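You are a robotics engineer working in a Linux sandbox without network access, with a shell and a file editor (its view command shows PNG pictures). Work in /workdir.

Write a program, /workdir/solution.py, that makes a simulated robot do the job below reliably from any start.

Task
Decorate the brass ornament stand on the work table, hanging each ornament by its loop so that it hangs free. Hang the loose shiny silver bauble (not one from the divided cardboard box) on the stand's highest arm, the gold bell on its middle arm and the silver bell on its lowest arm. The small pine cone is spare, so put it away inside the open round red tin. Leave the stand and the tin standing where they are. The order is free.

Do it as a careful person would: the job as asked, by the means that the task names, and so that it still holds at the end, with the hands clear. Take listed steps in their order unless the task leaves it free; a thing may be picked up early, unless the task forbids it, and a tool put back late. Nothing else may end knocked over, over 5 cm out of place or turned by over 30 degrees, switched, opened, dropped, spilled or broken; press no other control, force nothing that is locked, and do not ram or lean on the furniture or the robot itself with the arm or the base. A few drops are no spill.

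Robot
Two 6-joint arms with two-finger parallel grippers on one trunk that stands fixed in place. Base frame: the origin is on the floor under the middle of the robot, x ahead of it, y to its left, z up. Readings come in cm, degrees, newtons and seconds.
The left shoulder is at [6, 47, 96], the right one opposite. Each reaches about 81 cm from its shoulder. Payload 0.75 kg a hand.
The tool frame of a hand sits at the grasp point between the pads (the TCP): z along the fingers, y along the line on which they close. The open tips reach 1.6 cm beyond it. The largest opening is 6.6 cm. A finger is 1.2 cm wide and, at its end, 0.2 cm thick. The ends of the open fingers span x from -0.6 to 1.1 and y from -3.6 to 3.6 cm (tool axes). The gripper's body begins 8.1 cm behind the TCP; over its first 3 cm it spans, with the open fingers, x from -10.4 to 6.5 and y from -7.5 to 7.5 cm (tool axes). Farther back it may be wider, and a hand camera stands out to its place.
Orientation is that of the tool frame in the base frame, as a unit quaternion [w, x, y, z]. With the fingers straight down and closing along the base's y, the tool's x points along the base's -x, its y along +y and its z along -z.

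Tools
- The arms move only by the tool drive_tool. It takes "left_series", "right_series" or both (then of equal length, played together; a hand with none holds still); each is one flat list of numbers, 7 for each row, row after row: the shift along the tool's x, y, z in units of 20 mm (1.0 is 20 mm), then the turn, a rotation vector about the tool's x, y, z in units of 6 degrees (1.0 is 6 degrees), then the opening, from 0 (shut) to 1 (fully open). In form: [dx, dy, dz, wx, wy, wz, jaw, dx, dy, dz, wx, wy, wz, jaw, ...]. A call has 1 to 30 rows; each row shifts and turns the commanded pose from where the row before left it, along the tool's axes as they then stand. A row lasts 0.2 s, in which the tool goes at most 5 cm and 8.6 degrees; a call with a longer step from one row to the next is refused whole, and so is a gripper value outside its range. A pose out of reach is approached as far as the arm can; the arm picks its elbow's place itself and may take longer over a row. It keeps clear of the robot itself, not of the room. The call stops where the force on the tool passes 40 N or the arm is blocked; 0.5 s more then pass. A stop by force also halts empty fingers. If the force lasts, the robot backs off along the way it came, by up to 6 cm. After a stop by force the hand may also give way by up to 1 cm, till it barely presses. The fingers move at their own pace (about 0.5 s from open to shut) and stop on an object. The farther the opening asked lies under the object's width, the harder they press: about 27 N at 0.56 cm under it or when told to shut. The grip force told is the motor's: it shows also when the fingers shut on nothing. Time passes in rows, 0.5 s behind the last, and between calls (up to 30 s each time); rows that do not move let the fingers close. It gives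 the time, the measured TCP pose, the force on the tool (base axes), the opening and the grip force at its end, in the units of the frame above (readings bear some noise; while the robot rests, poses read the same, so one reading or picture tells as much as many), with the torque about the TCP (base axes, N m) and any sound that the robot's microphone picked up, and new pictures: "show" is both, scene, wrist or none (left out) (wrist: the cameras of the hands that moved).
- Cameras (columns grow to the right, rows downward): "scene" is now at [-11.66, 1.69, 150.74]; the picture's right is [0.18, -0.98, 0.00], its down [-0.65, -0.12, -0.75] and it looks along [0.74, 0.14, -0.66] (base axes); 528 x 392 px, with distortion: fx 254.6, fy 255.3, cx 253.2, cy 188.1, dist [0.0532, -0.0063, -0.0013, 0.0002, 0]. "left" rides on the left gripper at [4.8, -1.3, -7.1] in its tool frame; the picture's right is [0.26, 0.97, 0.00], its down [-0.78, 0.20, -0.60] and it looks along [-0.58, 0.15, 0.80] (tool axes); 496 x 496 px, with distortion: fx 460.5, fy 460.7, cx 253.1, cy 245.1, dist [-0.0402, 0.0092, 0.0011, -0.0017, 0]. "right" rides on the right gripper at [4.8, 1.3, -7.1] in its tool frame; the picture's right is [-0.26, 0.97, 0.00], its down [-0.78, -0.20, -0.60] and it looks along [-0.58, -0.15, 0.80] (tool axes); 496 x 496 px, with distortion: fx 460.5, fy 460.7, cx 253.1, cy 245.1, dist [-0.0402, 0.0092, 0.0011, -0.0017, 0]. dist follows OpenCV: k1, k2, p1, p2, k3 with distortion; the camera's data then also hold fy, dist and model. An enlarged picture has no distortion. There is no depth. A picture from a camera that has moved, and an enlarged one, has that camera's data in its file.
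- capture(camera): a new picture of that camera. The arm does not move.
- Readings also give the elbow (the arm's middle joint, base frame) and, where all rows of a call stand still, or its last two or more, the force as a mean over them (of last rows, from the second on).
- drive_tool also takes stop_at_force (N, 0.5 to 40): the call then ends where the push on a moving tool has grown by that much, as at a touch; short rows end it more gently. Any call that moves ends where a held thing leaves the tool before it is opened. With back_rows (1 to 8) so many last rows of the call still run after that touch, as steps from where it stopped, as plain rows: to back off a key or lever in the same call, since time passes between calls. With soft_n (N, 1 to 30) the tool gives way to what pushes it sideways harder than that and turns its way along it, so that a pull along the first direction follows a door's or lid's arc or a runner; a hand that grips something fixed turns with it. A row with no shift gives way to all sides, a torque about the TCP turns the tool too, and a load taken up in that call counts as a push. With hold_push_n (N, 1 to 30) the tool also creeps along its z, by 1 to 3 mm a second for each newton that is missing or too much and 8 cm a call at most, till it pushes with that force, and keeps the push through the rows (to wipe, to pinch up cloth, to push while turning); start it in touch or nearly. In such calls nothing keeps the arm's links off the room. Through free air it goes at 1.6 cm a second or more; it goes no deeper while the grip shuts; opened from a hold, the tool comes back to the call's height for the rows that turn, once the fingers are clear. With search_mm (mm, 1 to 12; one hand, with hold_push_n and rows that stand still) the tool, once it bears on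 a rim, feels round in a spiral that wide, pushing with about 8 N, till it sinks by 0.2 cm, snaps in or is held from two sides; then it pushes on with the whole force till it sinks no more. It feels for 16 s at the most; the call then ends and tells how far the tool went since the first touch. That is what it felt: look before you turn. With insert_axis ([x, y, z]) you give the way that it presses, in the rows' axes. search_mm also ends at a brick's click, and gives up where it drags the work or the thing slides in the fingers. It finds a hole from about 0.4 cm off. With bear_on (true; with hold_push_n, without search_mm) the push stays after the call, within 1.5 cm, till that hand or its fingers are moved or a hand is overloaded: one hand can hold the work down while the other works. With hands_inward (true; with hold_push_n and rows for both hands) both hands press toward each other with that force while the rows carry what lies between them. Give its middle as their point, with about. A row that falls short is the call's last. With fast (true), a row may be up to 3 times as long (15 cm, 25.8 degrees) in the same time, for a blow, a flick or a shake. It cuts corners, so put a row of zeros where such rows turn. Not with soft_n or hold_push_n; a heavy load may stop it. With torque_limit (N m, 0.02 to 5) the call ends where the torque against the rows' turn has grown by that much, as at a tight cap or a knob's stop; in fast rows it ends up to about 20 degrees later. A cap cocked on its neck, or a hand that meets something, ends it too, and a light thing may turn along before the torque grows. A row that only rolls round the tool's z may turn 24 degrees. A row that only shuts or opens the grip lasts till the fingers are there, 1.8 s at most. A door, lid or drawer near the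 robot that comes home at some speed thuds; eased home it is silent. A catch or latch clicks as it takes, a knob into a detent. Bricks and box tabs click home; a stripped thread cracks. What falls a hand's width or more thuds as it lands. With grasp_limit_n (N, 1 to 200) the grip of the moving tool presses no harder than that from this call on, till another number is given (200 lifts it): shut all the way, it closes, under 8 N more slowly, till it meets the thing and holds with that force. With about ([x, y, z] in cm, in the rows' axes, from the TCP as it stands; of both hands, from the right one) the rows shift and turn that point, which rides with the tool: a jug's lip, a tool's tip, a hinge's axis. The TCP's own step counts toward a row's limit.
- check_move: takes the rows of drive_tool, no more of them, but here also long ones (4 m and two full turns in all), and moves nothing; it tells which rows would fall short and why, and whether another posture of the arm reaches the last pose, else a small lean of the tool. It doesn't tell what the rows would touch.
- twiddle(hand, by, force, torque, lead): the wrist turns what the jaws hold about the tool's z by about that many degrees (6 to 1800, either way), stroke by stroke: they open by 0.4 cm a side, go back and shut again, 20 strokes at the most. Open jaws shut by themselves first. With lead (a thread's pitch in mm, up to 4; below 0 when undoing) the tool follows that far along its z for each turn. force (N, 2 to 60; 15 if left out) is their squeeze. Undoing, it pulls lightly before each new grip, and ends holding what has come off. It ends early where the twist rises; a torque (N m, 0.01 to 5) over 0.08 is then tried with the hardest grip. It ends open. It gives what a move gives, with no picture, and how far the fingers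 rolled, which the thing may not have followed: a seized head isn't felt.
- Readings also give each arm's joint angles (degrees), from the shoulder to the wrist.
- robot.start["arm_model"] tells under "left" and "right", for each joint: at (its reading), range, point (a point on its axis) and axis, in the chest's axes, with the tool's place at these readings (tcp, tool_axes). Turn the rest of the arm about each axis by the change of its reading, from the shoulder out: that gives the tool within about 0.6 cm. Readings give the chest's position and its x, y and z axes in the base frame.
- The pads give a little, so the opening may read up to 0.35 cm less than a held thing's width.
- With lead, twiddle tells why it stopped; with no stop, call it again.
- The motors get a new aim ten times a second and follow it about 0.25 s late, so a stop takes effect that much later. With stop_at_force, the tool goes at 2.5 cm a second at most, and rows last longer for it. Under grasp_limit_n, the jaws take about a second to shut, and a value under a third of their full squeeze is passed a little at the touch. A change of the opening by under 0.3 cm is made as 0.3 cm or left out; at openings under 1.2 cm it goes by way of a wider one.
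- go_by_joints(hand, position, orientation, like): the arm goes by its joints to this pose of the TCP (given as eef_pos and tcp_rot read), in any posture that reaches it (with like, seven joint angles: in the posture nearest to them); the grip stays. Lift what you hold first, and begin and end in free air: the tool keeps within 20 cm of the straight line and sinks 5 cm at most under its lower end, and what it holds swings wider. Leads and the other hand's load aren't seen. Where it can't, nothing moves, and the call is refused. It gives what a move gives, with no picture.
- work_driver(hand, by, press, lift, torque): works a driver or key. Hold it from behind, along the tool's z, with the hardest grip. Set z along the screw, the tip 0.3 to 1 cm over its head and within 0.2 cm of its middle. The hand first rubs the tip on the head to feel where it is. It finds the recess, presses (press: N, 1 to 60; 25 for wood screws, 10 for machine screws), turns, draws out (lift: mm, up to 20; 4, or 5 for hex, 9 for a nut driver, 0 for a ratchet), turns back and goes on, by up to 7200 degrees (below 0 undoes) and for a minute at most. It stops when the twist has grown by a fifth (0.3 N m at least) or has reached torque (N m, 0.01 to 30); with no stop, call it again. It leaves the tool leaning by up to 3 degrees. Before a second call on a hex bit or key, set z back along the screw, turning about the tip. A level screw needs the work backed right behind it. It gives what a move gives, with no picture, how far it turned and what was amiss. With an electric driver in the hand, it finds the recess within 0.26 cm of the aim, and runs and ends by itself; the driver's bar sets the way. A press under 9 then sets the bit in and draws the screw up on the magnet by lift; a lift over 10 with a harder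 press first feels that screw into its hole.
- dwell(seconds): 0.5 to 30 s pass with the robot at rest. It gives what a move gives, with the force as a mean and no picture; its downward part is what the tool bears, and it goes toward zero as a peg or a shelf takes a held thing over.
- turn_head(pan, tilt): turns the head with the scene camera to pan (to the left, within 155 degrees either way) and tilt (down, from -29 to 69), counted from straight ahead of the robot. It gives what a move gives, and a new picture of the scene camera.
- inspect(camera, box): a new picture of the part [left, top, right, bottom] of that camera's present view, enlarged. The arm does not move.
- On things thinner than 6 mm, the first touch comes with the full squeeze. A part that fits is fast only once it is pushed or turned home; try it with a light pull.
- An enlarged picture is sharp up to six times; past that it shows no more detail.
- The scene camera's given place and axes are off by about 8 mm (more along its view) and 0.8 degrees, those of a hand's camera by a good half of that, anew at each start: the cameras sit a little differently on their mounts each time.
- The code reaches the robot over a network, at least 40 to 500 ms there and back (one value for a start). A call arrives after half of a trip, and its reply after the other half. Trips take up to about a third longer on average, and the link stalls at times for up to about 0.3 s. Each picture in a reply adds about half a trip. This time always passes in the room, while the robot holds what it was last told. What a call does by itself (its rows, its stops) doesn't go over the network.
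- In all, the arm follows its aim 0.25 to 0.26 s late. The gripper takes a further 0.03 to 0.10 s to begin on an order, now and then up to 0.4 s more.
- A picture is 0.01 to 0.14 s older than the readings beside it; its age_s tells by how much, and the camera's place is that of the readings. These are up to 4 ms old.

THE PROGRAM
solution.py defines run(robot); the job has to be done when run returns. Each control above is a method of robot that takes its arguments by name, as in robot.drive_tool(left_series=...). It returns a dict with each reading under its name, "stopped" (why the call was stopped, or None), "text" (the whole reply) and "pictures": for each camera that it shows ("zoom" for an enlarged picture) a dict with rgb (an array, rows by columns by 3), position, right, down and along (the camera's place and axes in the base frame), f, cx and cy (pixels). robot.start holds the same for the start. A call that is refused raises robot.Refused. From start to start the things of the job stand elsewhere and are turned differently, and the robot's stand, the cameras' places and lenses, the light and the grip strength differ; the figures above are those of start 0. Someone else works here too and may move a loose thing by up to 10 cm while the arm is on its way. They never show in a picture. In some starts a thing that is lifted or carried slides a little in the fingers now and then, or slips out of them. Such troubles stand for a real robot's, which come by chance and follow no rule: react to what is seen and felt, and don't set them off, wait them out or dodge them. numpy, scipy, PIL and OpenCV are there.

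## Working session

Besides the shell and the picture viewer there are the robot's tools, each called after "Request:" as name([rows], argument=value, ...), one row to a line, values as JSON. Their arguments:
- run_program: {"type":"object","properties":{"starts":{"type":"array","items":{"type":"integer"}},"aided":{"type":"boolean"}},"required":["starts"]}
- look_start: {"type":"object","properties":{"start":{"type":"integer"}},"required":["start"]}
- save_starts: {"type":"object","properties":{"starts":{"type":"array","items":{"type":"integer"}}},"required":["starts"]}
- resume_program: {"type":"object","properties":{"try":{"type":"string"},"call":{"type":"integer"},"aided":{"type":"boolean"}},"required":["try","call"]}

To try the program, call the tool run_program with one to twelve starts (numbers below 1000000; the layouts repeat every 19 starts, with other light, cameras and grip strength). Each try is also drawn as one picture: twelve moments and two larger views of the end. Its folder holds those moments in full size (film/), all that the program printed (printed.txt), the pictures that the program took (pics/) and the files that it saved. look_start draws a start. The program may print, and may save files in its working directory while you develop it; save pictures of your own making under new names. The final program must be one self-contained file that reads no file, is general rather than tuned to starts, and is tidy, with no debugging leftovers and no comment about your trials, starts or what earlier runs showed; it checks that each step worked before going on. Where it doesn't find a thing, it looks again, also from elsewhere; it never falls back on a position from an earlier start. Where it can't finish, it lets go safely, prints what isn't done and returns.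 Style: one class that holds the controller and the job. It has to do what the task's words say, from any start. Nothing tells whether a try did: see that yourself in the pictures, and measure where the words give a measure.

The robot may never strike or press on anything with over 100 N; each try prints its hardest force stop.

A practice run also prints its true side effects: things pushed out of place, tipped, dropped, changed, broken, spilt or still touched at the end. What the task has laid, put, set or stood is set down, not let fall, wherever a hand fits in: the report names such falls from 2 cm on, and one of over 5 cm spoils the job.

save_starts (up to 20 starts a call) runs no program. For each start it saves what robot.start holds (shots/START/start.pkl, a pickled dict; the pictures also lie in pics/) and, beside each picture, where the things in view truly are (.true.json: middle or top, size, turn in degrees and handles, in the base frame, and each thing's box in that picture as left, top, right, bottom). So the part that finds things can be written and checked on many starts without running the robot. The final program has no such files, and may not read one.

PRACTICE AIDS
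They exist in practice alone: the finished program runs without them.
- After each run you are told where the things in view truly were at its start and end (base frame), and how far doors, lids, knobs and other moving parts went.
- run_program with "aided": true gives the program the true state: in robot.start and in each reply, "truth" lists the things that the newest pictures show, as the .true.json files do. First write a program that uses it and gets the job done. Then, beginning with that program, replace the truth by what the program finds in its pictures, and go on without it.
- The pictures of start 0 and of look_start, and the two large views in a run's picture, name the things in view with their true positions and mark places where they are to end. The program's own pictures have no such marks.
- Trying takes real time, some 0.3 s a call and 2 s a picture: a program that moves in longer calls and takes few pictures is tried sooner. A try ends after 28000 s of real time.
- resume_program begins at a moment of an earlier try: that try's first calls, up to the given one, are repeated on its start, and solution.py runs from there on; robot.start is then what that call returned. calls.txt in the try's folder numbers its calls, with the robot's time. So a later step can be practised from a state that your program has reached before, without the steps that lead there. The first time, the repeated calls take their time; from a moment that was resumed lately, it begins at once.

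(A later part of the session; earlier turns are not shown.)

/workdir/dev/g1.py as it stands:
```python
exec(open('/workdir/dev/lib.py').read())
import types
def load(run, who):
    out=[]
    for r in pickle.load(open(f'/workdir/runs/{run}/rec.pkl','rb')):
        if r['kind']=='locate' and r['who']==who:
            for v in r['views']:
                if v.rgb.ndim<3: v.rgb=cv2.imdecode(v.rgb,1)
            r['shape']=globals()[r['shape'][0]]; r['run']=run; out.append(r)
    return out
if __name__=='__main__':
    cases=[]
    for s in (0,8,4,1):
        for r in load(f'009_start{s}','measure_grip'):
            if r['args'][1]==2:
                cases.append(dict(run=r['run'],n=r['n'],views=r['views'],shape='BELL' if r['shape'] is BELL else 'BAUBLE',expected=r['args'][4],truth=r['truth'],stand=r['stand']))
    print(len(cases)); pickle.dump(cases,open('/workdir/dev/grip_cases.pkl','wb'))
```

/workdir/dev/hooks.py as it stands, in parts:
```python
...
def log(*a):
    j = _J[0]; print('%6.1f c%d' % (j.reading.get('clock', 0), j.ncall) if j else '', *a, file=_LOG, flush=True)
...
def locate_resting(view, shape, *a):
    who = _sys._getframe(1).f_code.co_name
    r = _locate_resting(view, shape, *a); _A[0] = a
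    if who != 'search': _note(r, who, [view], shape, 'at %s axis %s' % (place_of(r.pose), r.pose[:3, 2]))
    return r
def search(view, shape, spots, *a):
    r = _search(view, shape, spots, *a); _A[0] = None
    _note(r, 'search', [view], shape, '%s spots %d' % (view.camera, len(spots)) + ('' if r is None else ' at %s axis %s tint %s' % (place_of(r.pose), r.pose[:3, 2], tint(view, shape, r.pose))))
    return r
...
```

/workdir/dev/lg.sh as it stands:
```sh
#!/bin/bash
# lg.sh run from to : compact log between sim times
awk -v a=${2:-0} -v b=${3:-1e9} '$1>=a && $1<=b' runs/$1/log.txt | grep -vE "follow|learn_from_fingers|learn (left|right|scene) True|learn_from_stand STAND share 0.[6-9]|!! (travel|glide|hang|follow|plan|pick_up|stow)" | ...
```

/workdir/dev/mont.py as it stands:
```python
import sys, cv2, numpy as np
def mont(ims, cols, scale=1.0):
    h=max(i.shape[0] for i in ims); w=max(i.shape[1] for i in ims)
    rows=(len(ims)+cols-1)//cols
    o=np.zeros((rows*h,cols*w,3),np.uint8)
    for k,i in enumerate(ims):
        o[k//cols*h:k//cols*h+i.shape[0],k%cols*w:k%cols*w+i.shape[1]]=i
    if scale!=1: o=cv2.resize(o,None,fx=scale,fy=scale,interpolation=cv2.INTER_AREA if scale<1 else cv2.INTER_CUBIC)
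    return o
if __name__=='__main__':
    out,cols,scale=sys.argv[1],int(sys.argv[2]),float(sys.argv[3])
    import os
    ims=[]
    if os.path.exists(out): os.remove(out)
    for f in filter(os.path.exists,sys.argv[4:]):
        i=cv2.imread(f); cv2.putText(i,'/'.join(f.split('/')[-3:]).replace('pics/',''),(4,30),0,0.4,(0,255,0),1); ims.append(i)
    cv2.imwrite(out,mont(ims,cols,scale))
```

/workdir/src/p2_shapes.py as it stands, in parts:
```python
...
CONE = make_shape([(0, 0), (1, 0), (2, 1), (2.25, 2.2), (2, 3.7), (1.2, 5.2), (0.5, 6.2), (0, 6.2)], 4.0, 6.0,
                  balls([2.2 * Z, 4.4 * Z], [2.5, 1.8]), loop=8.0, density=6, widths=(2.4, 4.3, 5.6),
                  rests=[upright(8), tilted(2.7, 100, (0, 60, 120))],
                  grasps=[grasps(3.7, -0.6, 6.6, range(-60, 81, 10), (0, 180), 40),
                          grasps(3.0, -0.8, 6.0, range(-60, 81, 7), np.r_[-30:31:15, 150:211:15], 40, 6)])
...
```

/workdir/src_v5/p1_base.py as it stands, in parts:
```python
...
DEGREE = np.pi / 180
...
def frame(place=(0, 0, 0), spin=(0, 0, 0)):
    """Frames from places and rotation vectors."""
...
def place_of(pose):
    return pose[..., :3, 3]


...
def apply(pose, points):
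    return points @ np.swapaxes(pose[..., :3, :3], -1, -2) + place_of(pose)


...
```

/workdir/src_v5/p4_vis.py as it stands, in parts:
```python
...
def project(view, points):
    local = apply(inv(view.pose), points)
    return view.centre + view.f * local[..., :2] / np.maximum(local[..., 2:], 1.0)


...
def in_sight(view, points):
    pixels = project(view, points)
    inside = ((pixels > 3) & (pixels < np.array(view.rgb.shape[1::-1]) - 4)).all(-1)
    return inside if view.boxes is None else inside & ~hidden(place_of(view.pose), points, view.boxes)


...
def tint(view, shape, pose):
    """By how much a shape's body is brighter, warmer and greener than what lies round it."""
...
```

Request:
run_program(starts=[135,136,137,138,139,140,141,142,143,144,145,146])

```text
start 135: the program ran to its end; ended at 565 s after 215 calls; force stops 0; side effects: none; picture: runs/018_start135/film.png
truly, at the start (base frame, cm): shiny silver bauble middle [76.4, 28.3, 78.1], turned 135.0 degrees; top arm of the stand top [55.9, 10.6, 109.2], turned -135.0 degrees; gold bell ornament middle [65.1, 19.8, 80.6], turned 135.0 degrees; middle arm of the stand top [63.2, 12.2, 102.2], turned 160.0 degrees; silver bell ornament middle [48.1, -2.0, 80.6], turned -50.0 degrees; low arm of the stand top [54.2, 3.3, 96.2], turned -70.0 degrees; pine cone ornament middle [43.8, -9.9, 81.0], turned 135.0 degrees; round tin middle [56.7, -21.8, 78.7], turned 140.0 degrees
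truly, at the end (base frame, cm): shiny silver bauble middle [54.5, 11.6, 104.5], turned 60.0 degrees; top arm of the stand top [55.9, 10.6, 109.2], turned -135.0 degrees; gold bell ornament middle [63.2, 12.2, 98.0], turned 133.0 degrees; middle arm of the stand top [63.2, 12.2, 102.2], turned 160.0 degrees; silver bell ornament middle [54.0, 3.2, 92.0], turned 97.0 degrees; low arm of the stand top [54.2, 3.3, 96.2], turned -70.0 degrees; pine cone ornament middle [56.6, -21.8, 81.4], turned 125.0 degrees; round tin middle [56.7, -21.8, 78.7], turned 140.0 degrees
truly, parts that move: right back drawer slides from 0 (shut) to 320 (open) mm: 0 at the start, 0 to 0 on the way, 0 at the end
silver bell: the right arm stopped: stopped in row 9 (right hand): the held thing left the tool; the commanded pose is now the measured one
silver bell: the right arm stopped: stopped in row 8 (right hand): the held thing left the tool; the commanded pose is now the measured one

start 136: the program ran to its end; ended at 381 s after 149 calls; force stops 0; side effects: none; picture: runs/018_start136/film.png
truly, at the start (base frame, cm): shiny silver bauble middle [69.3, 21.3, 78.1], turned 135.0 degrees; top arm of the stand top [48.8, 3.5, 109.2], turned -135.0 degrees; gold bell ornament middle [58.0, 12.7, 80.6], turned 135.0 degrees; middle arm of the stand top [56.1, 5.2, 102.2], turned 160.0 degrees; silver bell ornament middle [39.2, -8.4, 80.6], turned -116.0 degrees; low arm of the stand top [47.2, -3.8, 96.2], turned -70.0 degrees; pine cone ornament middle [35.9, -17.0, 81.0], turned -51.0 degrees; round tin middle [53.3, -24.6, 78.7], turned -95.0 degrees
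truly, at the end (base frame, cm): shiny silver bauble middle [47.6, 4.7, 104.2], turned 54.0 degrees; top arm of the stand top [48.8, 3.5, 109.2], turned -135.0 degrees; gold bell ornament middle [56.5, 6.1, 98.0], turned 126.0 degrees; middle arm of the stand top [56.1, 5.2, 102.2], turned 160.0 degrees; silver bell ornament middle [46.8, -3.9, 92.0], turned -70.0 degrees; low arm of the stand top [47.2, -3.8, 96.2], turned -70.0 degrees; pine cone ornament middle [53.4, -24.5, 81.4], turned -82.0 degrees; round tin middle [53.3, -24.6, 78.7], turned -95.0 degrees
truly, parts that move: right back drawer slides from 0 (shut) to 320 (open) mm: 0 at the start, 0 to 0 on the way, 0 at the end

start 137: the program ran to its end; ended at 554 s after 205 calls; force stops 0; side effects: none; picture: runs/018_start137/film.png
truly, at the start (base frame, cm): shiny silver bauble middle [72.9, 24.8, 78.1], turned 135.0 degrees; top arm of the stand top [52.3, 7.1, 109.2], turned -135.0 degrees; gold bell ornament middle [64.7, 15.9, 80.6], turned -50.0 degrees; middle arm of the stand top [59.7, 8.7, 102.2], turned 160.0 degrees; silver bell ornament middle [44.1, -6.2, 80.6], turned 170.0 degrees; low arm of the stand top [50.7, -0.3, 96.2], turned -70.0 degrees; pine cone ornament middle [40.3, -13.4, 81.0], turned 135.0 degrees; round tin middle [51.3, -21.0, 78.7], turned 50.0 degrees
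truly, at the end (base frame, cm): shiny silver bauble middle [51.4, 7.9, 104.2], turned 43.0 degrees; top arm of the stand top [52.3, 7.1, 109.2], turned -135.0 degrees; gold bell ornament middle [59.9, 9.5, 98.0], turned -61.0 degrees; middle arm of the stand top [59.7, 8.7, 102.2], turned 160.0 degrees; silver bell ornament middle [50.5, -0.4, 92.0], turned 101.0 degrees; low arm of the stand top [50.7, -0.3, 96.2], turned -70.0 degrees; pine cone ornament middle [51.2, -21.0, 81.4], turned 123.0 degrees; round tin middle [51.3, -21.0, 78.7], turned 50.0 degrees
truly, parts that move: right back drawer slides from 0 (shut) to 320 (open) mm: 0 at the start, 0 to 0 on the way, 0 at the end
gold bell: the gold bell has moved
gold bell: the gold bell has moved
gold bell: the gold bell has moved

start 138: the program ran to its end; ended at 409 s after 150 calls; force stops 0; side effects: none; picture: runs/018_start138/film.png
truly, at the start (base frame, cm): shiny silver bauble middle [69.3, 21.3, 78.1], turned 135.0 degrees; top arm of the stand top [48.8, 3.5, 109.2], turned -135.0 degrees; gold bell ornament middle [58.0, 12.7, 80.6], turned 135.0 degrees; middle arm of the stand top [56.1, 5.2, 102.2], turned 160.0 degrees; silver bell ornament middle [38.5, -7.2, 80.6], turned 68.0 degrees; low arm of the stand top [47.2, -3.8, 96.2], turned -70.0 degrees; pine cone ornament middle [34.9, -14.4, 81.0], turned -133.0 degrees; round tin middle [47.7, -24.0, 78.7], turned 11.0 degrees; brass ornament stand middle [52.5, -0.2, 95.2], turned -45.0 degrees
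truly, at the end (base frame, cm): shiny silver bauble middle [48.2, 4.0, 104.2], turned 44.0 degrees; top arm of the stand top [48.8, 3.5, 109.2], turned -135.0 degrees; gold bell ornament middle [56.5, 6.0, 98.0], turned 125.0 degrees; middle arm of the stand top [56.1, 5.2, 102.2], turned 160.0 degrees; silver bell ornament middle [46.7, -4.0, 92.0], turned 108.0 degrees; low arm of the stand top [47.2, -3.8, 96.2], turned -70.0 degrees; pine cone ornament middle [47.8, -24.0, 81.4], turned -151.0 degrees; round tin middle [47.7, -24.0, 78.7], turned 11.0 degrees
truly, parts that move: right back drawer slides from 0 (shut) to 320 (open) mm: 0 at the start, 0 to 0 on the way, 0 at the end

start 139: the program ran to its end; ended at 496 s after 147 calls; force stops 0; side effects: none; picture: runs/018_start139/film.png
truly, at the start (base frame, cm): shiny silver bauble middle [65.8, 17.7, 78.1], turned 135.0 degrees; top arm of the stand top [45.3, 0.0, 109.2], turned -135.0 degrees; gold bell ornament middle [54.4, 9.2, 80.6], turned 135.0 degrees; middle arm of the stand top [52.6, 1.6, 102.2], turned 160.0 degrees; silver bell ornament middle [35.4, -9.9, 80.6], turned 135.0 degrees; low arm of the stand top [43.6, -7.3, 96.2], turned -70.0 degrees; pine cone ornament middle [30.5, -19.0, 81.0], turned -37.0 degrees; round tin middle [43.1, -26.0, 78.7], turned -7.0 degrees; brass ornament stand middle [49.0, -3.7, 95.2], turned -45.0 degrees
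truly, at the end (base frame, cm): shiny silver bauble middle [44.5, 0.7, 104.2], turned 32.0 degrees; top arm of the stand top [45.3, 0.0, 109.2], turned -135.0 degrees; gold bell ornament middle [52.9, 2.5, 98.0], turned 131.0 degrees; middle arm of the stand top [52.6, 1.6, 102.2], turned 160.0 degrees; silver bell ornament middle [43.5, -7.4, 92.0], turned 124.0 degrees; low arm of the stand top [43.6, -7.3, 96.2], turned -70.0 degrees; pine cone ornament middle [30.3, -16.8, 77.8], turned -15.0 degrees; round tin middle [43.1, -26.0, 78.7], turned -7.0 degrees
truly, parts that move: right back drawer slides from 0 (shut) to 320 (open) mm: 0 at the start, 0 to 0 on the way, 0 at the end
Not done: the pine cone is not seen in the tin.

start 140: the program ran to its end; ended at 490 s after 174 calls; force stops 0; side effects: none; picture: runs/018_start140/film.png
truly, at the start (base frame, cm): shiny silver bauble middle [76.4, 28.3, 78.1], turned 135.0 degrees; top arm of the stand top [55.9, 10.6, 109.2], turned -135.0 degrees; gold bell ornament middle [65.1, 19.8, 80.6], turned 135.0 degrees; middle arm of the stand top [63.2, 12.2, 102.2], turned 160.0 degrees; silver bell ornament middle [45.8, -1.1, 80.6], turned -170.0 degrees; low arm of the stand top [54.2, 3.3, 96.2], turned -70.0 degrees; pine cone ornament middle [42.0, -9.1, 81.0], turned -30.0 degrees; round tin middle [65.1, -22.3, 78.7], turned 35.0 degrees
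truly, at the end (base frame, cm): shiny silver bauble middle [55.0, 11.5, 104.2], turned 55.0 degrees; top arm of the stand top [55.9, 10.6, 109.2], turned -135.0 degrees; gold bell ornament middle [63.4, 12.8, 98.0], turned 143.0 degrees; middle arm of the stand top [63.2, 12.2, 102.2], turned 160.0 degrees; silver bell ornament middle [53.6, 3.0, 92.0], turned 130.0 degrees; low arm of the stand top [54.2, 3.3, 96.2], turned -70.0 degrees; pine cone ornament middle [64.9, -22.1, 81.4], turned 4.0 degrees; round tin middle [65.1, -22.3, 78.7], turned 35.0 degrees
truly, parts that move: right back drawer slides from 0 (shut) to 320 (open) mm: 0 at the start, 0 to 0 on the way, 0 at the end
pine cone: the right arm stopped: stopped in row 10 (right hand): the held thing left the tool; the commanded pose is now the measured one

start 141: the program ran to its end; ended at 439 s after 162 calls; force stops 0; side effects: none; picture: runs/018_start141/film.png
truly, at the start (base frame, cm): shiny silver bauble middle [76.4, 28.3, 78.1], turned 135.0 degrees; top arm of the stand top [55.9, 10.6, 109.2], turned -135.0 degrees; gold bell ornament middle [65.1, 22.6, 80.6], turned -129.0 degrees; middle arm of the stand top [63.2, 12.2, 102.2], turned 160.0 degrees; silver bell ornament middle [46.0, 0.7, 80.6], turned 135.0 degrees; low arm of the stand top [54.2, 3.3, 96.2], turned -70.0 degrees; pine cone ornament middle [48.2, -6.9, 81.0], turned -119.0 degrees; round tin middle [65.3, -16.8, 78.7], turned 83.0 degrees
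truly, at the end (base frame, cm): shiny silver bauble middle [55.2, 11.3, 104.2], turned 35.0 degrees; top arm of the stand top [55.9, 10.6, 109.2], turned -135.0 degrees; gold bell ornament middle [63.5, 13.1, 98.0], turned 168.0 degrees; middle arm of the stand top [63.2, 12.2, 102.2], turned 160.0 degrees; silver bell ornament middle [53.4, 3.0, 92.0], turned 114.0 degrees; low arm of the stand top [54.2, 3.3, 96.2], turned -70.0 degrees; pine cone ornament middle [65.0, -16.9, 81.4], turned -151.0 degrees; round tin middle [65.3, -16.8, 78.7], turned 83.0 degrees
truly, parts that move: right back drawer slides from 0 (shut) to 320 (open) mm: 0 at the start, 0 to 0 on the way, 0 at the end

start 142: the program ran to its end; ended at 389 s after 147 calls; force stops 0; side effects: none; picture: runs/018_start142/film.png
truly, at the start (base frame, cm): shiny silver bauble middle [69.3, 21.3, 78.1], turned 135.0 degrees; top arm of the stand top [48.8, 3.5, 109.2], turned -135.0 degrees; gold bell ornament middle [58.0, 12.7, 80.6], turned 135.0 degrees; middle arm of the stand top [56.1, 5.2, 102.2], turned 160.0 degrees; silver bell ornament middle [39.0, -8.6, 80.6], turned 29.0 degrees; low arm of the stand top [47.2, -3.8, 96.2], turned -70.0 degrees; pine cone ornament middle [35.4, -15.0, 81.0], turned -48.0 degrees; round tin middle [55.6, -20.6, 78.7], turned 53.0 degrees; brass ornament stand middle [52.5, -0.2, 95.2], turned -45.0 degrees
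truly, at the end (base frame, cm): shiny silver bauble middle [48.3, 4.0, 104.3], turned 23.0 degrees; top arm of the stand top [48.8, 3.5, 109.2], turned -135.0 degrees; gold bell ornament middle [56.5, 6.2, 98.0], turned 129.0 degrees; middle arm of the stand top [56.1, 5.2, 102.2], turned 160.0 degrees; silver bell ornament middle [47.5, -3.7, 92.0], turned 82.0 degrees; low arm of the stand top [47.2, -3.8, 96.2], turned -70.0 degrees; pine cone ornament middle [55.7, -20.5, 81.4], turned -89.0 degrees; round tin middle [55.6, -20.6, 78.7], turned 53.0 degrees
truly, parts that move: right back drawer slides from 0 (shut) to 320 (open) mm: 0 at the start, 0 to 0 on the way, 0 at the end

start 143: the program ran to its end; ended at 417 s after 164 calls; force stops 0; side effects: none; picture: runs/018_start143/film.png
truly, at the start (base frame, cm): shiny silver bauble middle [76.4, 28.3, 78.1], turned 135.0 degrees; top arm of the stand top [55.9, 10.6, 109.2], turned -135.0 degrees; gold bell ornament middle [66.4, 20.3, 80.6], turned 126.0 degrees; middle arm of the stand top [63.2, 12.2, 102.2], turned 160.0 degrees; silver bell ornament middle [47.3, -3.3, 80.6], turned -123.0 degrees; low arm of the stand top [54.2, 3.3, 96.2], turned -70.0 degrees; pine cone ornament middle [47.9, -14.4, 81.0], turned 142.0 degrees; round tin middle [59.4, -23.8, 78.7], turned 70.0 degrees
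truly, at the end (base frame, cm): shiny silver bauble middle [55.1, 11.4, 104.2], turned 56.0 degrees; top arm of the stand top [55.9, 10.6, 109.2], turned -135.0 degrees; gold bell ornament middle [63.3, 12.6, 98.0], turned 142.0 degrees; middle arm of the stand top [63.2, 12.2, 102.2], turned 160.0 degrees; silver bell ornament middle [53.6, 3.2, 92.2], turned -82.0 degrees; low arm of the stand top [54.2, 3.3, 96.2], turned -70.0 degrees; pine cone ornament middle [59.2, -23.6, 81.4], turned 113.0 degrees; round tin middle [59.4, -23.8, 78.7], turned 70.0 degrees
truly, parts that move: right back drawer slides from 0 (shut) to 320 (open) mm: 0 at the start, 0 to 0 on the way, 0 at the end

start 144: the program ran to its end; ended at 467 s after 160 calls; force stops 0; side effects: none; picture: runs/018_start144/film.png
truly, at the start (base frame, cm): shiny silver bauble middle [76.4, 28.3, 78.1], turned 135.0 degrees; top arm of the stand top [55.9, 10.6, 109.2], turned -135.0 degrees; gold bell ornament middle [65.8, 21.8, 80.6], turned 43.0 degrees; middle arm of the stand top [63.2, 12.2, 102.2], turned 160.0 degrees; silver bell ornament middle [46.0, 0.7, 80.6], turned 135.0 degrees; low arm of the stand top [54.2, 3.3, 96.2], turned -70.0 degrees; pine cone ornament middle [44.6, -8.1, 81.0], turned 65.0 degrees; round tin middle [57.5, -23.0, 78.7], turned -173.0 degrees
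truly, at the end (base frame, cm): shiny silver bauble middle [55.3, 11.2, 104.3], turned 22.0 degrees; top arm of the stand top [55.9, 10.6, 109.2], turned -135.0 degrees; gold bell ornament middle [63.2, 12.2, 98.0], turned -10.0 degrees; middle arm of the stand top [63.2, 12.2, 102.2], turned 160.0 degrees; silver bell ornament middle [53.6, 3.0, 92.0], turned 155.0 degrees; low arm of the stand top [54.2, 3.3, 96.2], turned -70.0 degrees; pine cone ornament middle [57.8, -22.9, 81.4], turned 58.0 degrees; round tin middle [57.5, -23.0, 78.7], turned -173.0 degrees
truly, parts that move: right back drawer slides from 0 (shut) to 320 (open) mm: 0 at the start, 0 to 0 on the way, 0 at the end

start 145: the program ran to its end; ended at 424 s after 148 calls; force stops 0; side effects: none; picture: runs/018_start145/film.png
truly, at the start (base frame, cm): shiny silver bauble middle [72.9, 24.8, 78.1], turned 135.0 degrees; top arm of the stand top [52.3, 7.1, 109.2], turned -135.0 degrees; gold bell ornament middle [61.5, 16.3, 80.6], turned 135.0 degrees; middle arm of the stand top [59.7, 8.7, 102.2], turned 160.0 degrees; silver bell ornament middle [41.9, -3.5, 80.6], turned 27.0 degrees; low arm of the stand top [50.7, -0.3, 96.2], turned -70.0 degrees; pine cone ornament middle [39.2, -12.0, 81.0], turned 54.0 degrees; round tin middle [59.8, -26.1, 78.7], turned 26.0 degrees
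truly, at the end (base frame, cm): shiny silver bauble middle [51.8, 7.6, 104.2], turned 49.0 degrees; top arm of the stand top [52.3, 7.1, 109.2], turned -135.0 degrees; gold bell ornament middle [60.0, 9.5, 98.0], turned 122.0 degrees; middle arm of the stand top [59.7, 8.7, 102.2], turned 160.0 degrees; silver bell ornament middle [50.0, -0.5, 92.0], turned 80.0 degrees; low arm of the stand top [50.7, -0.3, 96.2], turned -70.0 degrees; pine cone ornament middle [59.6, -26.1, 81.4], turned 13.0 degrees; round tin middle [59.8, -26.1, 78.7], turned 26.0 degrees
truly, parts that move: right back drawer slides from 0 (shut) to 320 (open) mm: 0 at the start, 0 to 0 on the way, 0 at the end

start 146: the program ran to its end; ended at 385 s after 143 calls; force stops 0; side effects: none; picture: runs/018_start146/film.png
truly, at the start (base frame, cm): shiny silver bauble middle [65.8, 17.7, 78.1], turned 135.0 degrees; top arm of the stand top [45.3, 0.0, 109.2], turned -135.0 degrees; gold bell ornament middle [54.4, 9.2, 80.6], turned 135.0 degrees; middle arm of the stand top [52.6, 1.6, 102.2], turned 160.0 degrees; silver bell ornament middle [35.4, -9.9, 80.6], turned 135.0 degrees; low arm of the stand top [43.6, -7.3, 96.2], turned -70.0 degrees; pine cone ornament middle [34.6, -19.4, 81.0], turned 35.0 degrees; round tin middle [51.6, -29.3, 78.7], turned -87.0 degrees; brass ornament stand middle [49.0, -3.7, 95.2], turned -45.0 degrees
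truly, at the end (base frame, cm): shiny silver bauble middle [44.4, 0.8, 104.2], turned 44.0 degrees; top arm of the stand top [45.3, 0.0, 109.2], turned -135.0 degrees; gold bell ornament middle [52.9, 2.5, 98.0], turned 121.0 degrees; middle arm of the stand top [52.6, 1.6, 102.2], turned 160.0 degrees; silver bell ornament middle [43.1, -7.6, 92.0], turned 118.0 degrees; low arm of the stand top [43.6, -7.3, 96.2], turned -70.0 degrees; pine cone ornament middle [51.5, -29.1, 81.4], turned 29.0 degrees; round tin middle [51.6, -29.3, 78.7], turned -87.0 degrees
truly, parts that move: right back drawer slides from 0 (shut) to 320 (open) mm: 0 at the start, 0 to 0 on the way, 0 at the end
```

```bash
cd /workdir; W=200 dev/lg.sh 018_start139 0 20 | head -12;  W=200 dev/lg.sh 018_start139 225 400 | cut -c1-190 | head -70
```

```text
6.2 c7 1 search STAND 0.86 w0.82 s1.00 n 1 scene spots 101 at [50.23 -3.23 76.58] axis [-0 -0.01 1] tint [-0.14 0.16 0.03]
6.2 c7 2 track_stand STAND 0.86 w0.81 s1.00 n 1 d [-0.2 0 0.2 -0.1 -0.2 0.3]
6.2 c7 3 track_stand STAND 0.86 w0.81 s1.00 n 1 d [-0 0 0 -0 -0 0.1]
6.2 c7 4 search TIN 0.77 w0.00 s1.00 n 1 scene spots 101 at [42.49 -24.84 76.44] axis [0 -0 1] tint [-1.26 0.52 -0.47]
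6.2 c7 5 search BELL 0.80 w0.81 s1.00 n 1 scene spots 101 at [54.09 10.43 76.11] axis [-0.01 -0.01 1] tint [-0.64 0.47 0.12]
6.2 c7 6 search BAUBLE 0.75 w0.70 s1.00 n 1 scene spots 101 at [63.87 17.48 79.23] axis [0.65 0.66 -0.38] tint [-0.12 -0.09 -0.02]
6.2 c7 7 search CONE NONE scene spots 101
6.2 c7 8 search CONE NONE scene spots 101
6.2 c7 9 search BELL 0.71 w0.70 s1.00 n 1 scene spots 101 at [34.92 -8.86 76.17] axis [-0.02 -0 1] tint [-0.27 0.03 -0.01]
6.2 c7 calibrate left
238.1 c68 60 confirm TIN 0.78 w0.00 s1.00 n 1 at [43.17 -26.08 76.19] axis [0 -0.01 1]
238.1 c68 61 find_hanging BELL 0.77 w0.57 s0.88 n 1 d [1.3 2.7 0 0.4 -3.5 14.2]
238.1 c68 62 confirm BAUBLE 0.74 w0.70 s1.00 n 1 at [64.86 16.06 78.94] axis [0.65 0.65 -0.38]
238.1 c68 63 confirm BELL 0.72 w0.70 s1.00 n 1 at [35.72 -10.05 76] axis [-0.04 0 1]
238.1 c68 64 search CONE NONE scene spots 101
238.1 c68 65 search CONE NONE scene spots 101
253.6 c70 67 search CONE NONE left spots 101
253.6 c70 68 search CONE NONE left spots 101
265.3 c73 70 search CONE NONE right spots 101
265.3 c73 71 search CONE NONE right spots 101
277.3 c76 73 search CONE NONE left spots 101
277.3 c76 74 search CONE NONE left spots 101
289.5 c79 76 search CONE NONE right spots 101
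289.5 c79 77 search CONE NONE right spots 101
296.5 c80 78 search CONE NONE right spots 101
296.5 c80 79 search CONE NONE right spots 101
296.5 c80 80 search CONE NONE left spots 101
296.5 c80 81 search CONE NONE left spots 101
296.5 c80 82 search CONE NONE right spots 101
296.5 c80 83 search CONE NONE right spots 101
296.5 c80 84 search CONE NONE left spots 101
296.5 c80 85 search CONE NONE left spots 101
296.5 c80 86 search CONE NONE scene spots 101
296.5 c80 87 search CONE NONE scene spots 101
296.5 c80 surveyed [('tin', 'seen'), ('gold bell', 'done'), ('silver bauble', 'seen'), ('pine cone', None), ('silver bell', 'seen')]
296.5 c80 handle silver bauble
296.5 c80 plan silver bauble left True cost 11.2 | pick head 6 pitch 47 | goal head -87 pitch -36 tilt 14 yaw 0 q [36 59 56 -46 40 77] [38 48 85 140 92 154] cpu 0.6
317.4 c82 88 go_and_see BAUBLE 0.83 w0.81 s1.00 n 1 at [64.61 16.06 78.91] axis [0.65 0.66 -0.38]
317.4 c82 plan silver bauble left True cost 11.2 | pick head 6 pitch 48 | goal head -87 pitch -36 tilt 14 yaw 0 q [36 59 56 -47 41 78] [38 48 85 140 92 154] cpu 0.6
334.7 c85 watch right [-31.01 5.68 40.23]
334.7 c85 pick_up left silver bauble
334.7 c86 89 pick_up BAUBLE 0.64 w0.00 s0.81 n 1 d [-0 -0 -0 -0 -0 -0]
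337.4 c88 90 pick_up BAUBLE 0.74 w0.00 s0.93 n 1 d [0 0.1 0 -0 -0 -0]
343.6 c90 jaw left 0 -> 5.56 11.7
346.4 c91 hang left silver bauble
363.8 c96 93 measure_grip BAUBLE 0.74 w0.67 s0.86 n 1 d [0.2 0.1 -0.1 2.3 -0.6 -0.8]
363.8 c96 grip True change [0.2 -0.12 0.03 2.49 0.2 0.13] loop in arm [13.11 0.29 0.18]
371.2 c99 95 measure_grip BAUBLE 0.75 w0.73 s0.85 n 1 d [-0.5 -0.1 0.2 0.2 -0.4 -2.2]
371.2 c99 grip True change [-0.58 -0.2 0.13 1.16 -1.62 -1.02] loop in arm [8.1 0.46 0.6]
374.8 c100 let_go left silver bauble
376.9 c101 jaw left 6.6 -> 6.6 0.1
398.7 c109 97 confirm TIN 0.77 w0.00 s1.00 n 1 at [43.05 -26.11 76.19] axis [0 -0.01 1]
398.7 c109 98 find_hanging BAUBLE 0.71 w0.61 s0.96 n 1 d [-2 2.1 0.1 -0 -3.7 41.4]
398.7 c109 99 confirm BELL 0.71 w0.68 s1.00 n 1 at [35.61 -10.08 76.04] axis [-0.04 0.01 1]
398.7 c109 surveyed [('tin', 'seen'), ('silver bauble', 'done'), ('silver bell', 'seen')]
398.7 c109 handle silver bell
398.7 c109 plan silver bell right True cost 4.3 | pick head 25 pitch 36 | goal head 12 pitch 38 tilt 0 yaw 10 q [64 33 122 -126 36 155] [60 25 101 -75 37 104] cpu 1.1
```

```bash
cd /workdir; W=200 dev/lg.sh 018_start137 85 300 | grep -v confirm | cut -c1-190 | head -50
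```

```text
85.6 c27 surveyed [('tin', 'seen'), ('gold bell', 'seen'), ('silver bauble', 'seen'), ('pine cone', 'seen'), ('silver bell', 'seen')]
85.6 c27 handle gold bell
85.6 c27 plan gold bell left True cost 12.9 | pick head -50 pitch 34 | goal head -47 pitch 30 tilt 10 yaw 20 q [20 53 74 92 25 -107] [31 32 79 54 17 -46] cpu 1.1
99.7 c30 27 go_and_see BELL 0.74 w0.79 s1.00 n 1 at [64.73 15.24 75.49] axis [-0.01 0.01 1]
99.7 c30 plan gold bell left True cost 12.4 | pick head -61 pitch 33 | goal head -49 pitch 30 tilt 10 yaw 10 q [17 57 67 81 36 -102] [30 32 79 59 19 -52] cpu 1.1
114.7 c33 watch right [2.86 -24.53 24]
114.7 c33 pick_up left gold bell
116.8 c34 jaw left 5.2 -> 5.2 0.1
116.8 c35 28 pick_up BELL 0.62 w0.50 s0.86 n 1 d [1 -1.3 -0.1 0.2 0.2 -1.9]
116.8 c35 !! handle the gold bell has moved
126.3 c37 jaw left 6.6 -> 6.6 0.1
133.8 c43 surveyed [('tin', 'seen'), ('gold bell', 'seen'), ('silver bauble', 'seen'), ('pine cone', 'seen'), ('silver bell', 'seen')]
133.8 c43 handle gold bell
133.8 c43 plan gold bell left True cost 12.9 | pick head -50 pitch 34 | goal head -47 pitch 30 tilt 10 yaw 20 q [20 53 74 91 25 -106] [31 32 79 54 17 -46] cpu 1.1
148.1 c46 35 go_and_see BELL 0.76 w0.79 s1.00 n 1 at [64.74 15.25 75.47] axis [-0 0.01 1]
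148.1 c46 plan gold bell left True cost 12.4 | pick head -61 pitch 33 | goal head -49 pitch 30 tilt 10 yaw 10 q [17 57 67 81 36 -102] [30 32 78 58 19 -52] cpu 1.0
163.1 c49 watch right [2.86 -24.53 24]
163.1 c49 pick_up left gold bell
165.2 c50 jaw left 5.2 -> 5.2 0.0
165.2 c51 36 pick_up BELL 0.64 w0.58 s0.86 n 1 d [1.1 -1.3 -0.1 0.1 0.2 -2.6]
165.2 c51 !! handle the gold bell has moved
174.7 c53 jaw left 6.6 -> 6.6 0.0
182.2 c59 surveyed [('tin', 'seen'), ('gold bell', 'seen'), ('silver bauble', 'seen'), ('pine cone', 'seen'), ('silver bell', 'seen')]
182.2 c59 handle gold bell
182.2 c59 plan gold bell left True cost 12.9 | pick head -50 pitch 34 | goal head -47 pitch 30 tilt 10 yaw 20 q [20 53 74 92 25 -106] [31 32 79 54 17 -46] cpu 1.2
197.0 c62 43 go_and_see BELL 0.76 w0.81 s1.00 n 1 at [64.72 15.28 75.47] axis [-0.01 0.01 1]
197.0 c62 plan gold bell left True cost 12.4 | pick head -61 pitch 33 | goal head -49 pitch 30 tilt 10 yaw 10 q [17 57 67 81 36 -103] [30 32 78 59 19 -52] cpu 1.2
212.4 c65 watch right [2.86 -24.53 24]
212.4 c65 pick_up left gold bell
214.5 c66 jaw left 5.2 -> 5.24 0.0
214.5 c67 44 pick_up BELL 0.64 w0.56 s0.86 n 1 d [1.1 -1.4 -0.1 0 0.2 -2.5]
214.5 c67 !! handle the gold bell has moved
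224.0 c69 jaw left 6.6 -> 6.6 0.1
231.7 c75 surveyed [('tin', 'seen'), ('gold bell', 'seen'), ('silver bauble', 'seen'), ('pine cone', 'seen'), ('silver bell', 'seen')]
231.7 c75 handle silver bauble
231.7 c75 plan silver bauble left True cost 13.5 | pick head -17 pitch 52 | goal head -88 pitch -35 tilt 0 yaw 0 q [20 60 50 -3 32 -139] [26 53 76 136 94 -5] cpu 0.6
245.1 c78 51 go_and_see BAUBLE 0.74 w0.79 s1.00 n 1 at [71.44 22.96 78.58] axis [0.66 0.65 -0.38]
245.1 c78 plan silver bauble left True cost 12.8 | pick head -17 pitch 51 | goal head -88 pitch -35 tilt 0 yaw 0 q [20 59 53 -4 30 -147] [26 53 76 136 94 -15] cpu 0.7
259.8 c81 watch right [-30.96 5.72 40.23]
259.8 c81 pick_up left silver bauble
259.8 c82 52 pick_up BAUBLE 0.61 w0.60 s0.66 n 1 d [0.1 -0 -0.1 0.1 -0.4 -0.5]
263.9 c85 53 pick_up BAUBLE 0.66 w0.54 s0.57 n 1 d [0.1 0 -0.2 -0.4 0.3 -0.1]
269.6 c87 jaw left 0 -> 5.85 11.8
272.3 c88 hang left silver bauble
288.9 c93 56 measure_grip BAUBLE 0.74 w0.69 s0.92 n 1 d [0.1 0 0.2 -0.3 0.7 0.1]
288.9 c93 grip True change [-0.05 -0.24 0.04 0.5 -0.26 -0.55] loop in arm [13.36 -0.01 0.41]
294.1 c95 58 measure_grip BAUBLE 0.62 w0.57 s0.90 n 1 d [0.4 -0.1 -0.1 -0 0.8 0.1]
294.1 c95 grip True change [-0.5 -0.06 0.05 0.26 -0.49 -0.58] loop in arm [7.07 -0.29 0.17]
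297.5 c96 let_go left silver bauble
299.3 c97 jaw left 6.6 -> 6.6 0.0
```

```bash
cd /workdir; cat > /tmp/f1.py <<'E'
__name__='x'
exec(open('/workdir/dev/g1.py').read())
R=load('018_start139','search')
ims=[]
for r in R:
    if r['n'] in (7,67,70,73,76):
        v=r['views'][0]; im=cv2.resize(v.rgb[...,::-1],None,fx=660/v.rgb.shape[1],fy=660/v.rgb.shape[1]) if r['n']==7 else cv2.resize(v.rgb[...,::-1],(330,330))
        cv2.imwrite('/workdir/v/f%d.png'%r['n'],v.rgb[...,::-1])
        P=frame([30.5,-19,76],-37*DEGREE*Z)
        f=locate_resting(v,CONE,place_of(P),2.5,6)
        print(r['n'],project(v,place_of(P)),in_sight(v,place_of(P)[None]+CONE.middle),'%.2f %.2f %.2f'%(f.share,f.wire_share,f.seen),place_of(f.pose),tint(v,CONE,f.pose))
E
OMP_NUM_THREADS=1 timeout 300 python3 /tmp/f1.py
```

```text
7 [749.56 662.01] [ True] 0.69 0.48 1.00 [ 30.14 -18.    76.04] [-0.61 -0.05 -0.04]
67 [13.85 56.87] [False] 0.67 0.00 0.20 [ 31.27 -18.39  76.  ] [-0.42 -0.04 -0.03]
70 [229.83 -82.26] [False] 0.08 0.00 0.09 [ 33.32 -19.87  76.  ] [ 0.05  0.   -0.  ]
73 [-273.56 -157.56] [False] 0.00 0.00 0.00 [ 26.82 -18.79  76.  ] [0. 0. 0.]
76 [ 322.1  -742.63] [False] 0.00 0.00 0.00 [ 29.92 -22.48  76.  ] [ 0.01  0.02 -0.  ]
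```

View /workdir/v/f7.png

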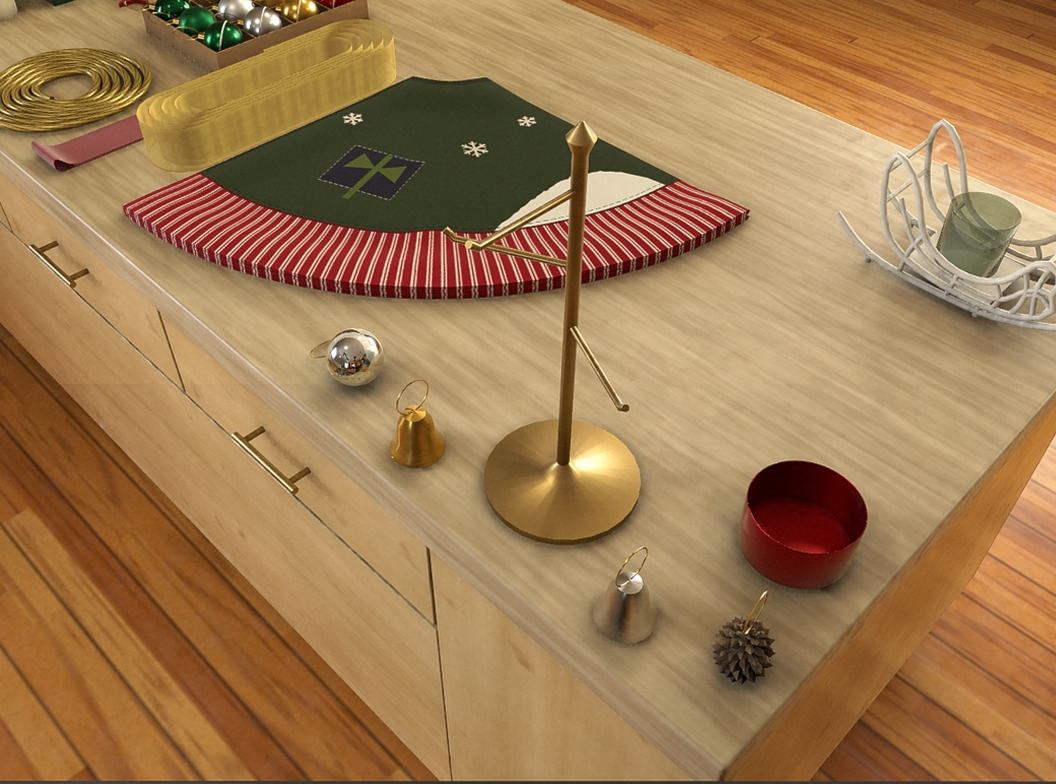

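```bash
cd /workdir; cat > /tmp/t1.py <<'E'
__name__='x'
exec(open('/workdir/dev/g1.py').read())
import collections,re
S=collections.defaultdict(list)
for f in sorted(glob.glob('/workdir/runs/01[34568]_start*/log.txt')):
    k=0
    for l in open(f):
        m=re.search(r'locate \d+ search (\w+) share ([\d.]+) .* (\w+) spots \d+ at \[(.*?)\] axis \[(.*?)\] tint \[(.*?)\]',l)
        if m and float(m[2])>.6:
            t=np.array(m[6].split(),float); n=m[1]
            if n=='BELL': n+='g' if t[1]>.2 else 's'
            S[n].append(t)
for k,v in S.items():
    v=np.array(v); print(k,len(v))
    for c in range(3): s=np.sort(v[:,c]); print('    ',s[:5].round(2).tolist(),round(np.median(s),2),s[-5:].round(2).tolist())
E
OMP_NUM_THREADS=1 timeout 300 python3 /tmp/t1.py; ls shots | wc -l; ls dev
```

```text
STAND 69
     [-0.22, -0.22, -0.2, -0.18, -0.18] -0.08 [-0.0, -0.0, 0.0, 0.01, 0.02]
     [0.07, 0.1, 0.1, 0.1, 0.1] 0.12 [0.15, 0.15, 0.15, 0.16, 0.16]
     [-0.0, -0.0, 0.0, -0.0, -0.0] 0.03 [0.03, 0.03, 0.03, 0.04, 0.04]
TIN 58
     [-1.58, -1.51, -1.5, -1.49, -1.48] -1.4 [-1.28, -1.27, -1.27, -1.27, -1.26]
     [0.43, 0.43, 0.44, 0.45, 0.45] 0.51 [0.59, 0.59, 0.59, 0.61, 0.63]
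     [-0.49, -0.48, -0.47, -0.47, -0.47] -0.44 [-0.42, -0.41, -0.41, -0.41, -0.41]
BELLg 72
     [-0.8, -0.78, -0.76, -0.76, -0.76] -0.68 [-0.52, -0.52, -0.52, -0.51, -0.41]
     [0.28, 0.36, 0.38, 0.38, 0.38] 0.43 [0.48, 0.48, 0.48, 0.48, 0.52]
     [0.07, 0.09, 0.1, 0.1, 0.1] 0.11 [0.12, 0.13, 0.13, 0.13, 0.13]
BAUBLE 64
     [-0.39, -0.37, -0.27, -0.23, -0.23] -0.16 [-0.06, -0.05, -0.05, -0.04, 0.01]
     [-0.14, -0.14, -0.14, -0.14, -0.14] -0.12 [-0.08, -0.07, -0.07, -0.07, 0.05]
     [-0.04, -0.04, -0.03, -0.03, -0.03] -0.03 [-0.02, -0.02, -0.02, -0.02, 0.01]
BELLs 75
     [-0.45, -0.42, -0.41, -0.41, -0.41] -0.33 [-0.24, -0.23, -0.23, -0.21, -0.14]
     [-0.19, 0.0, 0.0, 0.0, 0.01] 0.03 [0.05, 0.05, 0.06, 0.06, 0.06]
     [-0.04, -0.02, -0.02, -0.02, -0.02] -0.01 [-0.0, -0.0, -0.0, -0.0, 0.01]
CONE 75
     [-1.2, -1.15, -1.12, -1.11, -1.1] -0.91 [-0.72, -0.69, -0.69, -0.68, -0.65]
     [-0.24, -0.07, -0.06, -0.06, -0.06] -0.02 [0.01, 0.01, 0.02, 0.02, 0.03]
     [-0.06, -0.05, -0.05, -0.05, -0.05] -0.04 [-0.04, -0.03, -0.03, -0.03, -0.03]
19
an2.py
ba1.py
build.sh
collect.py
common.py
dog.py
drops.py
ed.py
exp1.py
exp2.py
exp3.py
g1.py
g2.py
g3.py
g4.py
g5.py
g6.py
g7.py
grip_cases.pkl
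h1.py
head.py
hooks.py
kin0.py
kin1.py
layouts.json
lg.sh
lib.py
mc.py
mc2.py
mc3.py
mock.py
mock2.py
mock3.py
mock4.py
mont.py
nudge.py
s1.py
s2.py
s3.py
s4.py
s5.py
s6.py
t1.py
t2.py
t3.py
t4.py
t5.py
t6.py
t7.py
t8.py
truthsurvey.py
u1.py
u2.py
u3.py
vis.py
```

```bash
cd /workdir; python3 - <<'E'
import glob,re,numpy as np
out=[]
for f in sorted(glob.glob('runs/01[34568]_start*/log.txt')):
    first=False
    for l in open(f):
        if re.search(r'c\d+ pick_up ',l): first=True; who=l.split('pick_up ')[1].strip()
        m=re.search(r'locate \d+ pick_up \w+ share ([\d.]+).* d \[(.*?)\]',l)
        if m and first:
            first=False; d=np.array(m[2].split(),float); out.append((round(np.linalg.norm(d[:3]),1),f[5:17],who,m[1]))
out.sort(reverse=True); print(len(out),np.percentile([o[0] for o in out],[50,75,90])); [print(o) for o in out[:22]]
E
grep "learn left" runs/018_start137/log.txt | cut -c1-200 | head -12
cat > /tmp/t2.py <<'E'
__name__='x'
exec(open('/workdir/dev/g1.py').read())
import collections
S=collections.defaultdict(list)
for d in sorted(glob.glob('/workdir/runs/01[68]_start*')):
    R=[r for r in load(d.split('/')[-1],'search') if r['n']<12 and r['pose'] is not None]
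    v=R[-1]['views'][0]; P={}
    for r in R:
        n=[k for k in('BELL','CONE','BAUBLE','TIN','STAND') if globals()[k] is r['shape']][0]
        if n=='BELL': n+='s' if 'BELL'+'g' in P else 'g'
        P[n]=(r['shape'],r['pose'])
    for a,b in (('CONE','BELLs'),('BELL','CONE'),('BELL','BAUBLE'),('BAUBLE','BELLs'),('CONE','BAUBLE')):
        if b in P:
            sh=globals()[a]; m=apply(P[b][1],P[b][0].middle); m[2]=P['BELLg'][1][2,3]
            f=locate_resting(v,sh,m,2.5,min(sh.density,10)); S[a+' on '+b].append(round(f.share,2))
for k,v in S.items(): print(k,sorted(v)[-10:])
E
OMP_NUM_THREADS=1 timeout 500 python3 /tmp/t2.py | sed 's/np.float64//g'
```

```text
286 [0.2 0.3 0.5]
(np.float64(1.8), '018_start137', 'left gold bell', '0.64')
(np.float64(1.7), '018_start137', 'left gold bell', '0.64')
(np.float64(1.6), '018_start137', 'left gold bell', '0.62')
(np.float64(0.9), '015_start56/', 'right pine cone', '0.81')
(np.float64(0.7), '016_start134', 'left pine cone', '0.58')
(np.float64(0.7), '014_start114', 'right silver bell', '0.70')
(np.float64(0.6), '018_start135', 'left silver bauble', '0.65')
(np.float64(0.6), '016_start134', 'left pine cone', '0.51')
(np.float64(0.6), '016_start133', 'left gold bell', '0.71')
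(np.float64(0.6), '015_start59/', 'right pine cone', '0.77')
(np.float64(0.6), '015_start58/', 'left silver bell', '0.74')
(np.float64(0.6), '015_start52/', 'right pine cone', '0.73')
(np.float64(0.5), '018_start142', 'left gold bell', '0.71')
(np.float64(0.5), '016_start132', 'left gold bell', '0.71')
(np.float64(0.5), '016_start128', 'left gold bell', '0.70')
(np.float64(0.5), '016_start127', 'left gold bell', '0.70')
(np.float64(0.5), '016_start125', 'left silver bauble', '0.66')
(np.float64(0.5), '016_start124', 'left gold bell', '0.67')
(np.float64(0.5), '015_start52/', 'left gold bell', '0.69')
(np.float64(0.5), '015_start51/', 'left gold bell', '0.75')
(np.float64(0.5), '015_start50/', 'left gold bell', '0.71')
(np.float64(0.5), '014_start123', 'left gold bell', '0.71')
  40.4 c9   learn left True offs [-0.  0. -0.  0. -0. -0.] mount [-0.11 -0.01  0.34  0.02 -0.05 -0.01] stand [ 57.73   1.85  75.93 134.08]
  40.4 c9   learn left True offs [ 0.22  0.17  0.01 -1.81 -0.59 -1.81] mount [-0.11 -0.01  0.34  0.02 -0.05  0.01] stand [ 57.6    2.2   76.05 134.31]
  46.1 c11   learn left True offs [ 0.22  0.18  0.01 -1.76 -0.54 -1.8 ] mount [-0.11 -0.01  0.35 -0.02 -0.01  0.06] stand [ 57.58   2.19  76.04 134.31]
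  46.1 c11   learn left True offs [ 0.35  0.41 -0.13 -1.71 -0.78 -1.57] mount [-0.12 -0.01  0.35  0.04  0.03  0.08] stand [ 57.73   2.1   76.   134.3 ]
  53.3 c13   learn left True offs [ 0.4   0.41 -0.11 -1.74 -0.77 -1.53] mount [-0.13 -0.02  0.35 -0.04  0.08  0.05] stand [ 57.72   2.11  75.99 134.35]
  53.3 c13   learn left True offs [ 0.27  0.47 -0.1  -1.65 -0.86 -1.67] mount [-0.12 -0.01  0.35  0.04  0.06  0.06] stand [ 57.75   2.16  75.96 134.22]
 413.1 c144   learn left True offs [ 0.91  0.09  0.38 -1.72 -0.85 -1.37] mount [-0.13 -0.01  0.35  0.    0.11  0.06] stand [ 57.04   1.87  75.96 134.49]
 422.7 c147   learn left True offs [ 0.9   0.04  0.46 -1.74 -0.85 -1.32] mount [-0.13 -0.02  0.35 -0.01  0.1   0.06] stand [ 56.99   1.9   75.94 134.64]
 429.5 c150   learn left True offs [ 0.9   0.02  0.5  -1.73 -0.85 -1.29] mount [-0.13 -0.02  0.34 -0.02  0.11  0.05] stand [ 56.96   1.91  75.94 134.69]
 537.0 c197   learn left True offs [ 0.76 -0.08  0.54 -1.75 -0.83 -1.28] mount [-0.13 -0.02  0.34 -0.02  0.08  0.05] stand [ 57.11   2.    75.97 134.51]
 548.6 c204   learn left True offs [ 0.76 -0.1   0.52 -1.78 -0.84 -1.26] mount [-0.13 -0.02  0.34 -0.01  0.1   0.05] stand [ 57.12   1.99  75.95 134.3 ]
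CONE on BELLs [(0.55), (0.57), (0.57), (0.58), (0.59), (0.6), (0.6), (0.62), (0.66), (0.72)]
BELL on CONE [(0.54), (0.55), (0.55), (0.55), (0.55), (0.56), (0.56), (0.58), (0.59), (0.59)]
BELL on BAUBLE [(0.55), (0.55), (0.55), (0.55), (0.56), (0.57), (0.58), (0.59), (0.6), (0.67)]
BAUBLE on BELLs [(0.51), (0.52), (0.52), (0.54), (0.54), (0.55), (0.55), (0.55), (0.56), (0.57)]
CONE on BAUBLE [(0.61), (0.63), (0.64), (0.64), (0.65), (0.67), (0.69), (0.7), (0.7), (0.71)]
```

```bash
cd /workdir; W=200 dev/lg.sh 018_start137 400 554 | grep -E "gold|pick_up|go_and_see" | cut -c1-190; grep -E "follow left" runs/018_start137/log.txt | awk '$1>99 && $1<118' | cut -c1-200; python3 dev/mont.py v/m.png 4 1 runs/018_start137/o027_0*.jpg runs/018_start137/o028_0*.jpg runs/018_start137/o036_0*.jpg $(ls runs/018_start137/o*pick_up.jpg | tail -2 | head -1); ls runs/018_start137/pics | sed -n 40,60p
```

```text
402.1 c137 pick_up right silver bell
402.1 c138 77 pick_up BELL 0.70 w0.75 s0.80 n 1 d [-0 -0 -0 -0.7 0.1 -0]
404.5 c140 78 pick_up BELL 0.71 w0.79 s0.85 n 1 d [-0 -0 -0 0.2 0.2 -0.2]
454.5 c161 surveyed [('tin', 'seen'), ('gold bell', 'seen'), ('silver bell', 'done')]
454.5 c161 handle gold bell
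454.5 c161 plan gold bell left True cost 15.2 | pick head -74 pitch 34 | goal head -83 pitch 21 tilt 14 yaw 39 q [15 62 55 69 51 -100] [20 48 56 76 60 -98] cpu 1.4
466.1 c164 88 go_and_see BELL 0.73 w0.81 s1.00 n 1 at [64.4 15.23 75.56] axis [0 0.01 1]
466.1 c164 plan gold bell left True cost 15.3 | pick head -73 pitch 33 | goal head -83 pitch 21 tilt 14 yaw 39 q [15 62 56 71 50 -99] [20 48 56 76 60 -98] cpu 1.4
481.0 c167 pick_up left gold bell
483.0 c169 89 pick_up BELL 0.73 w0.77 s0.75 n 1 d [0 0.4 0.2 0.3 -0.3 -1.3]
489.4 c174 90 pick_up BELL 0.73 w0.76 s0.75 n 1 d [-0 0.1 -0 0 0.1 -0.5]
499.1 c178 hang left gold bell
511.2 c186 let_go left gold bell
542.0 c198 surveyed [('tin', 'seen'), ('gold bell', 'done')]
553.6 c205 surveyed [('tin', 'seen'), ('gold bell', 'done'), ('silver bauble', 'done'), ('pine cone', 'done'), ('silver bell', 'done')]
  99.7 c29     follow left 4.0 dq [  38.1   67.6  -10.3   44.9  -61.2 -155.6] err [ 0.04 -0.18  0.17  0.53 -0.04 -0.15] tcp [-0.04 -0.11  0.15] w 6.60
 107.2 c31     follow left 4.0 dq [ 0.1  3.3  7.7 38.2  5.2 46.1] err [-0.05  0.2  -0.29 -0.52 -0.13  0.08] tcp [ 0.09  0.08 -0.14] w 6.60
045_left.png
052_zoom.json
052_zoom.png
053_zoom.json
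053_zoom.png
054_zoom.json
054_zoom.png
055_zoom.json
055_zoom.png
059_left.json
059_left.png
066_left.json
066_left.png
072_zoom.json
072_zoom.png
073_zoom.json
073_zoom.png
074_zoom.json
074_zoom.png
075_zoom.json
075_zoom.png
```

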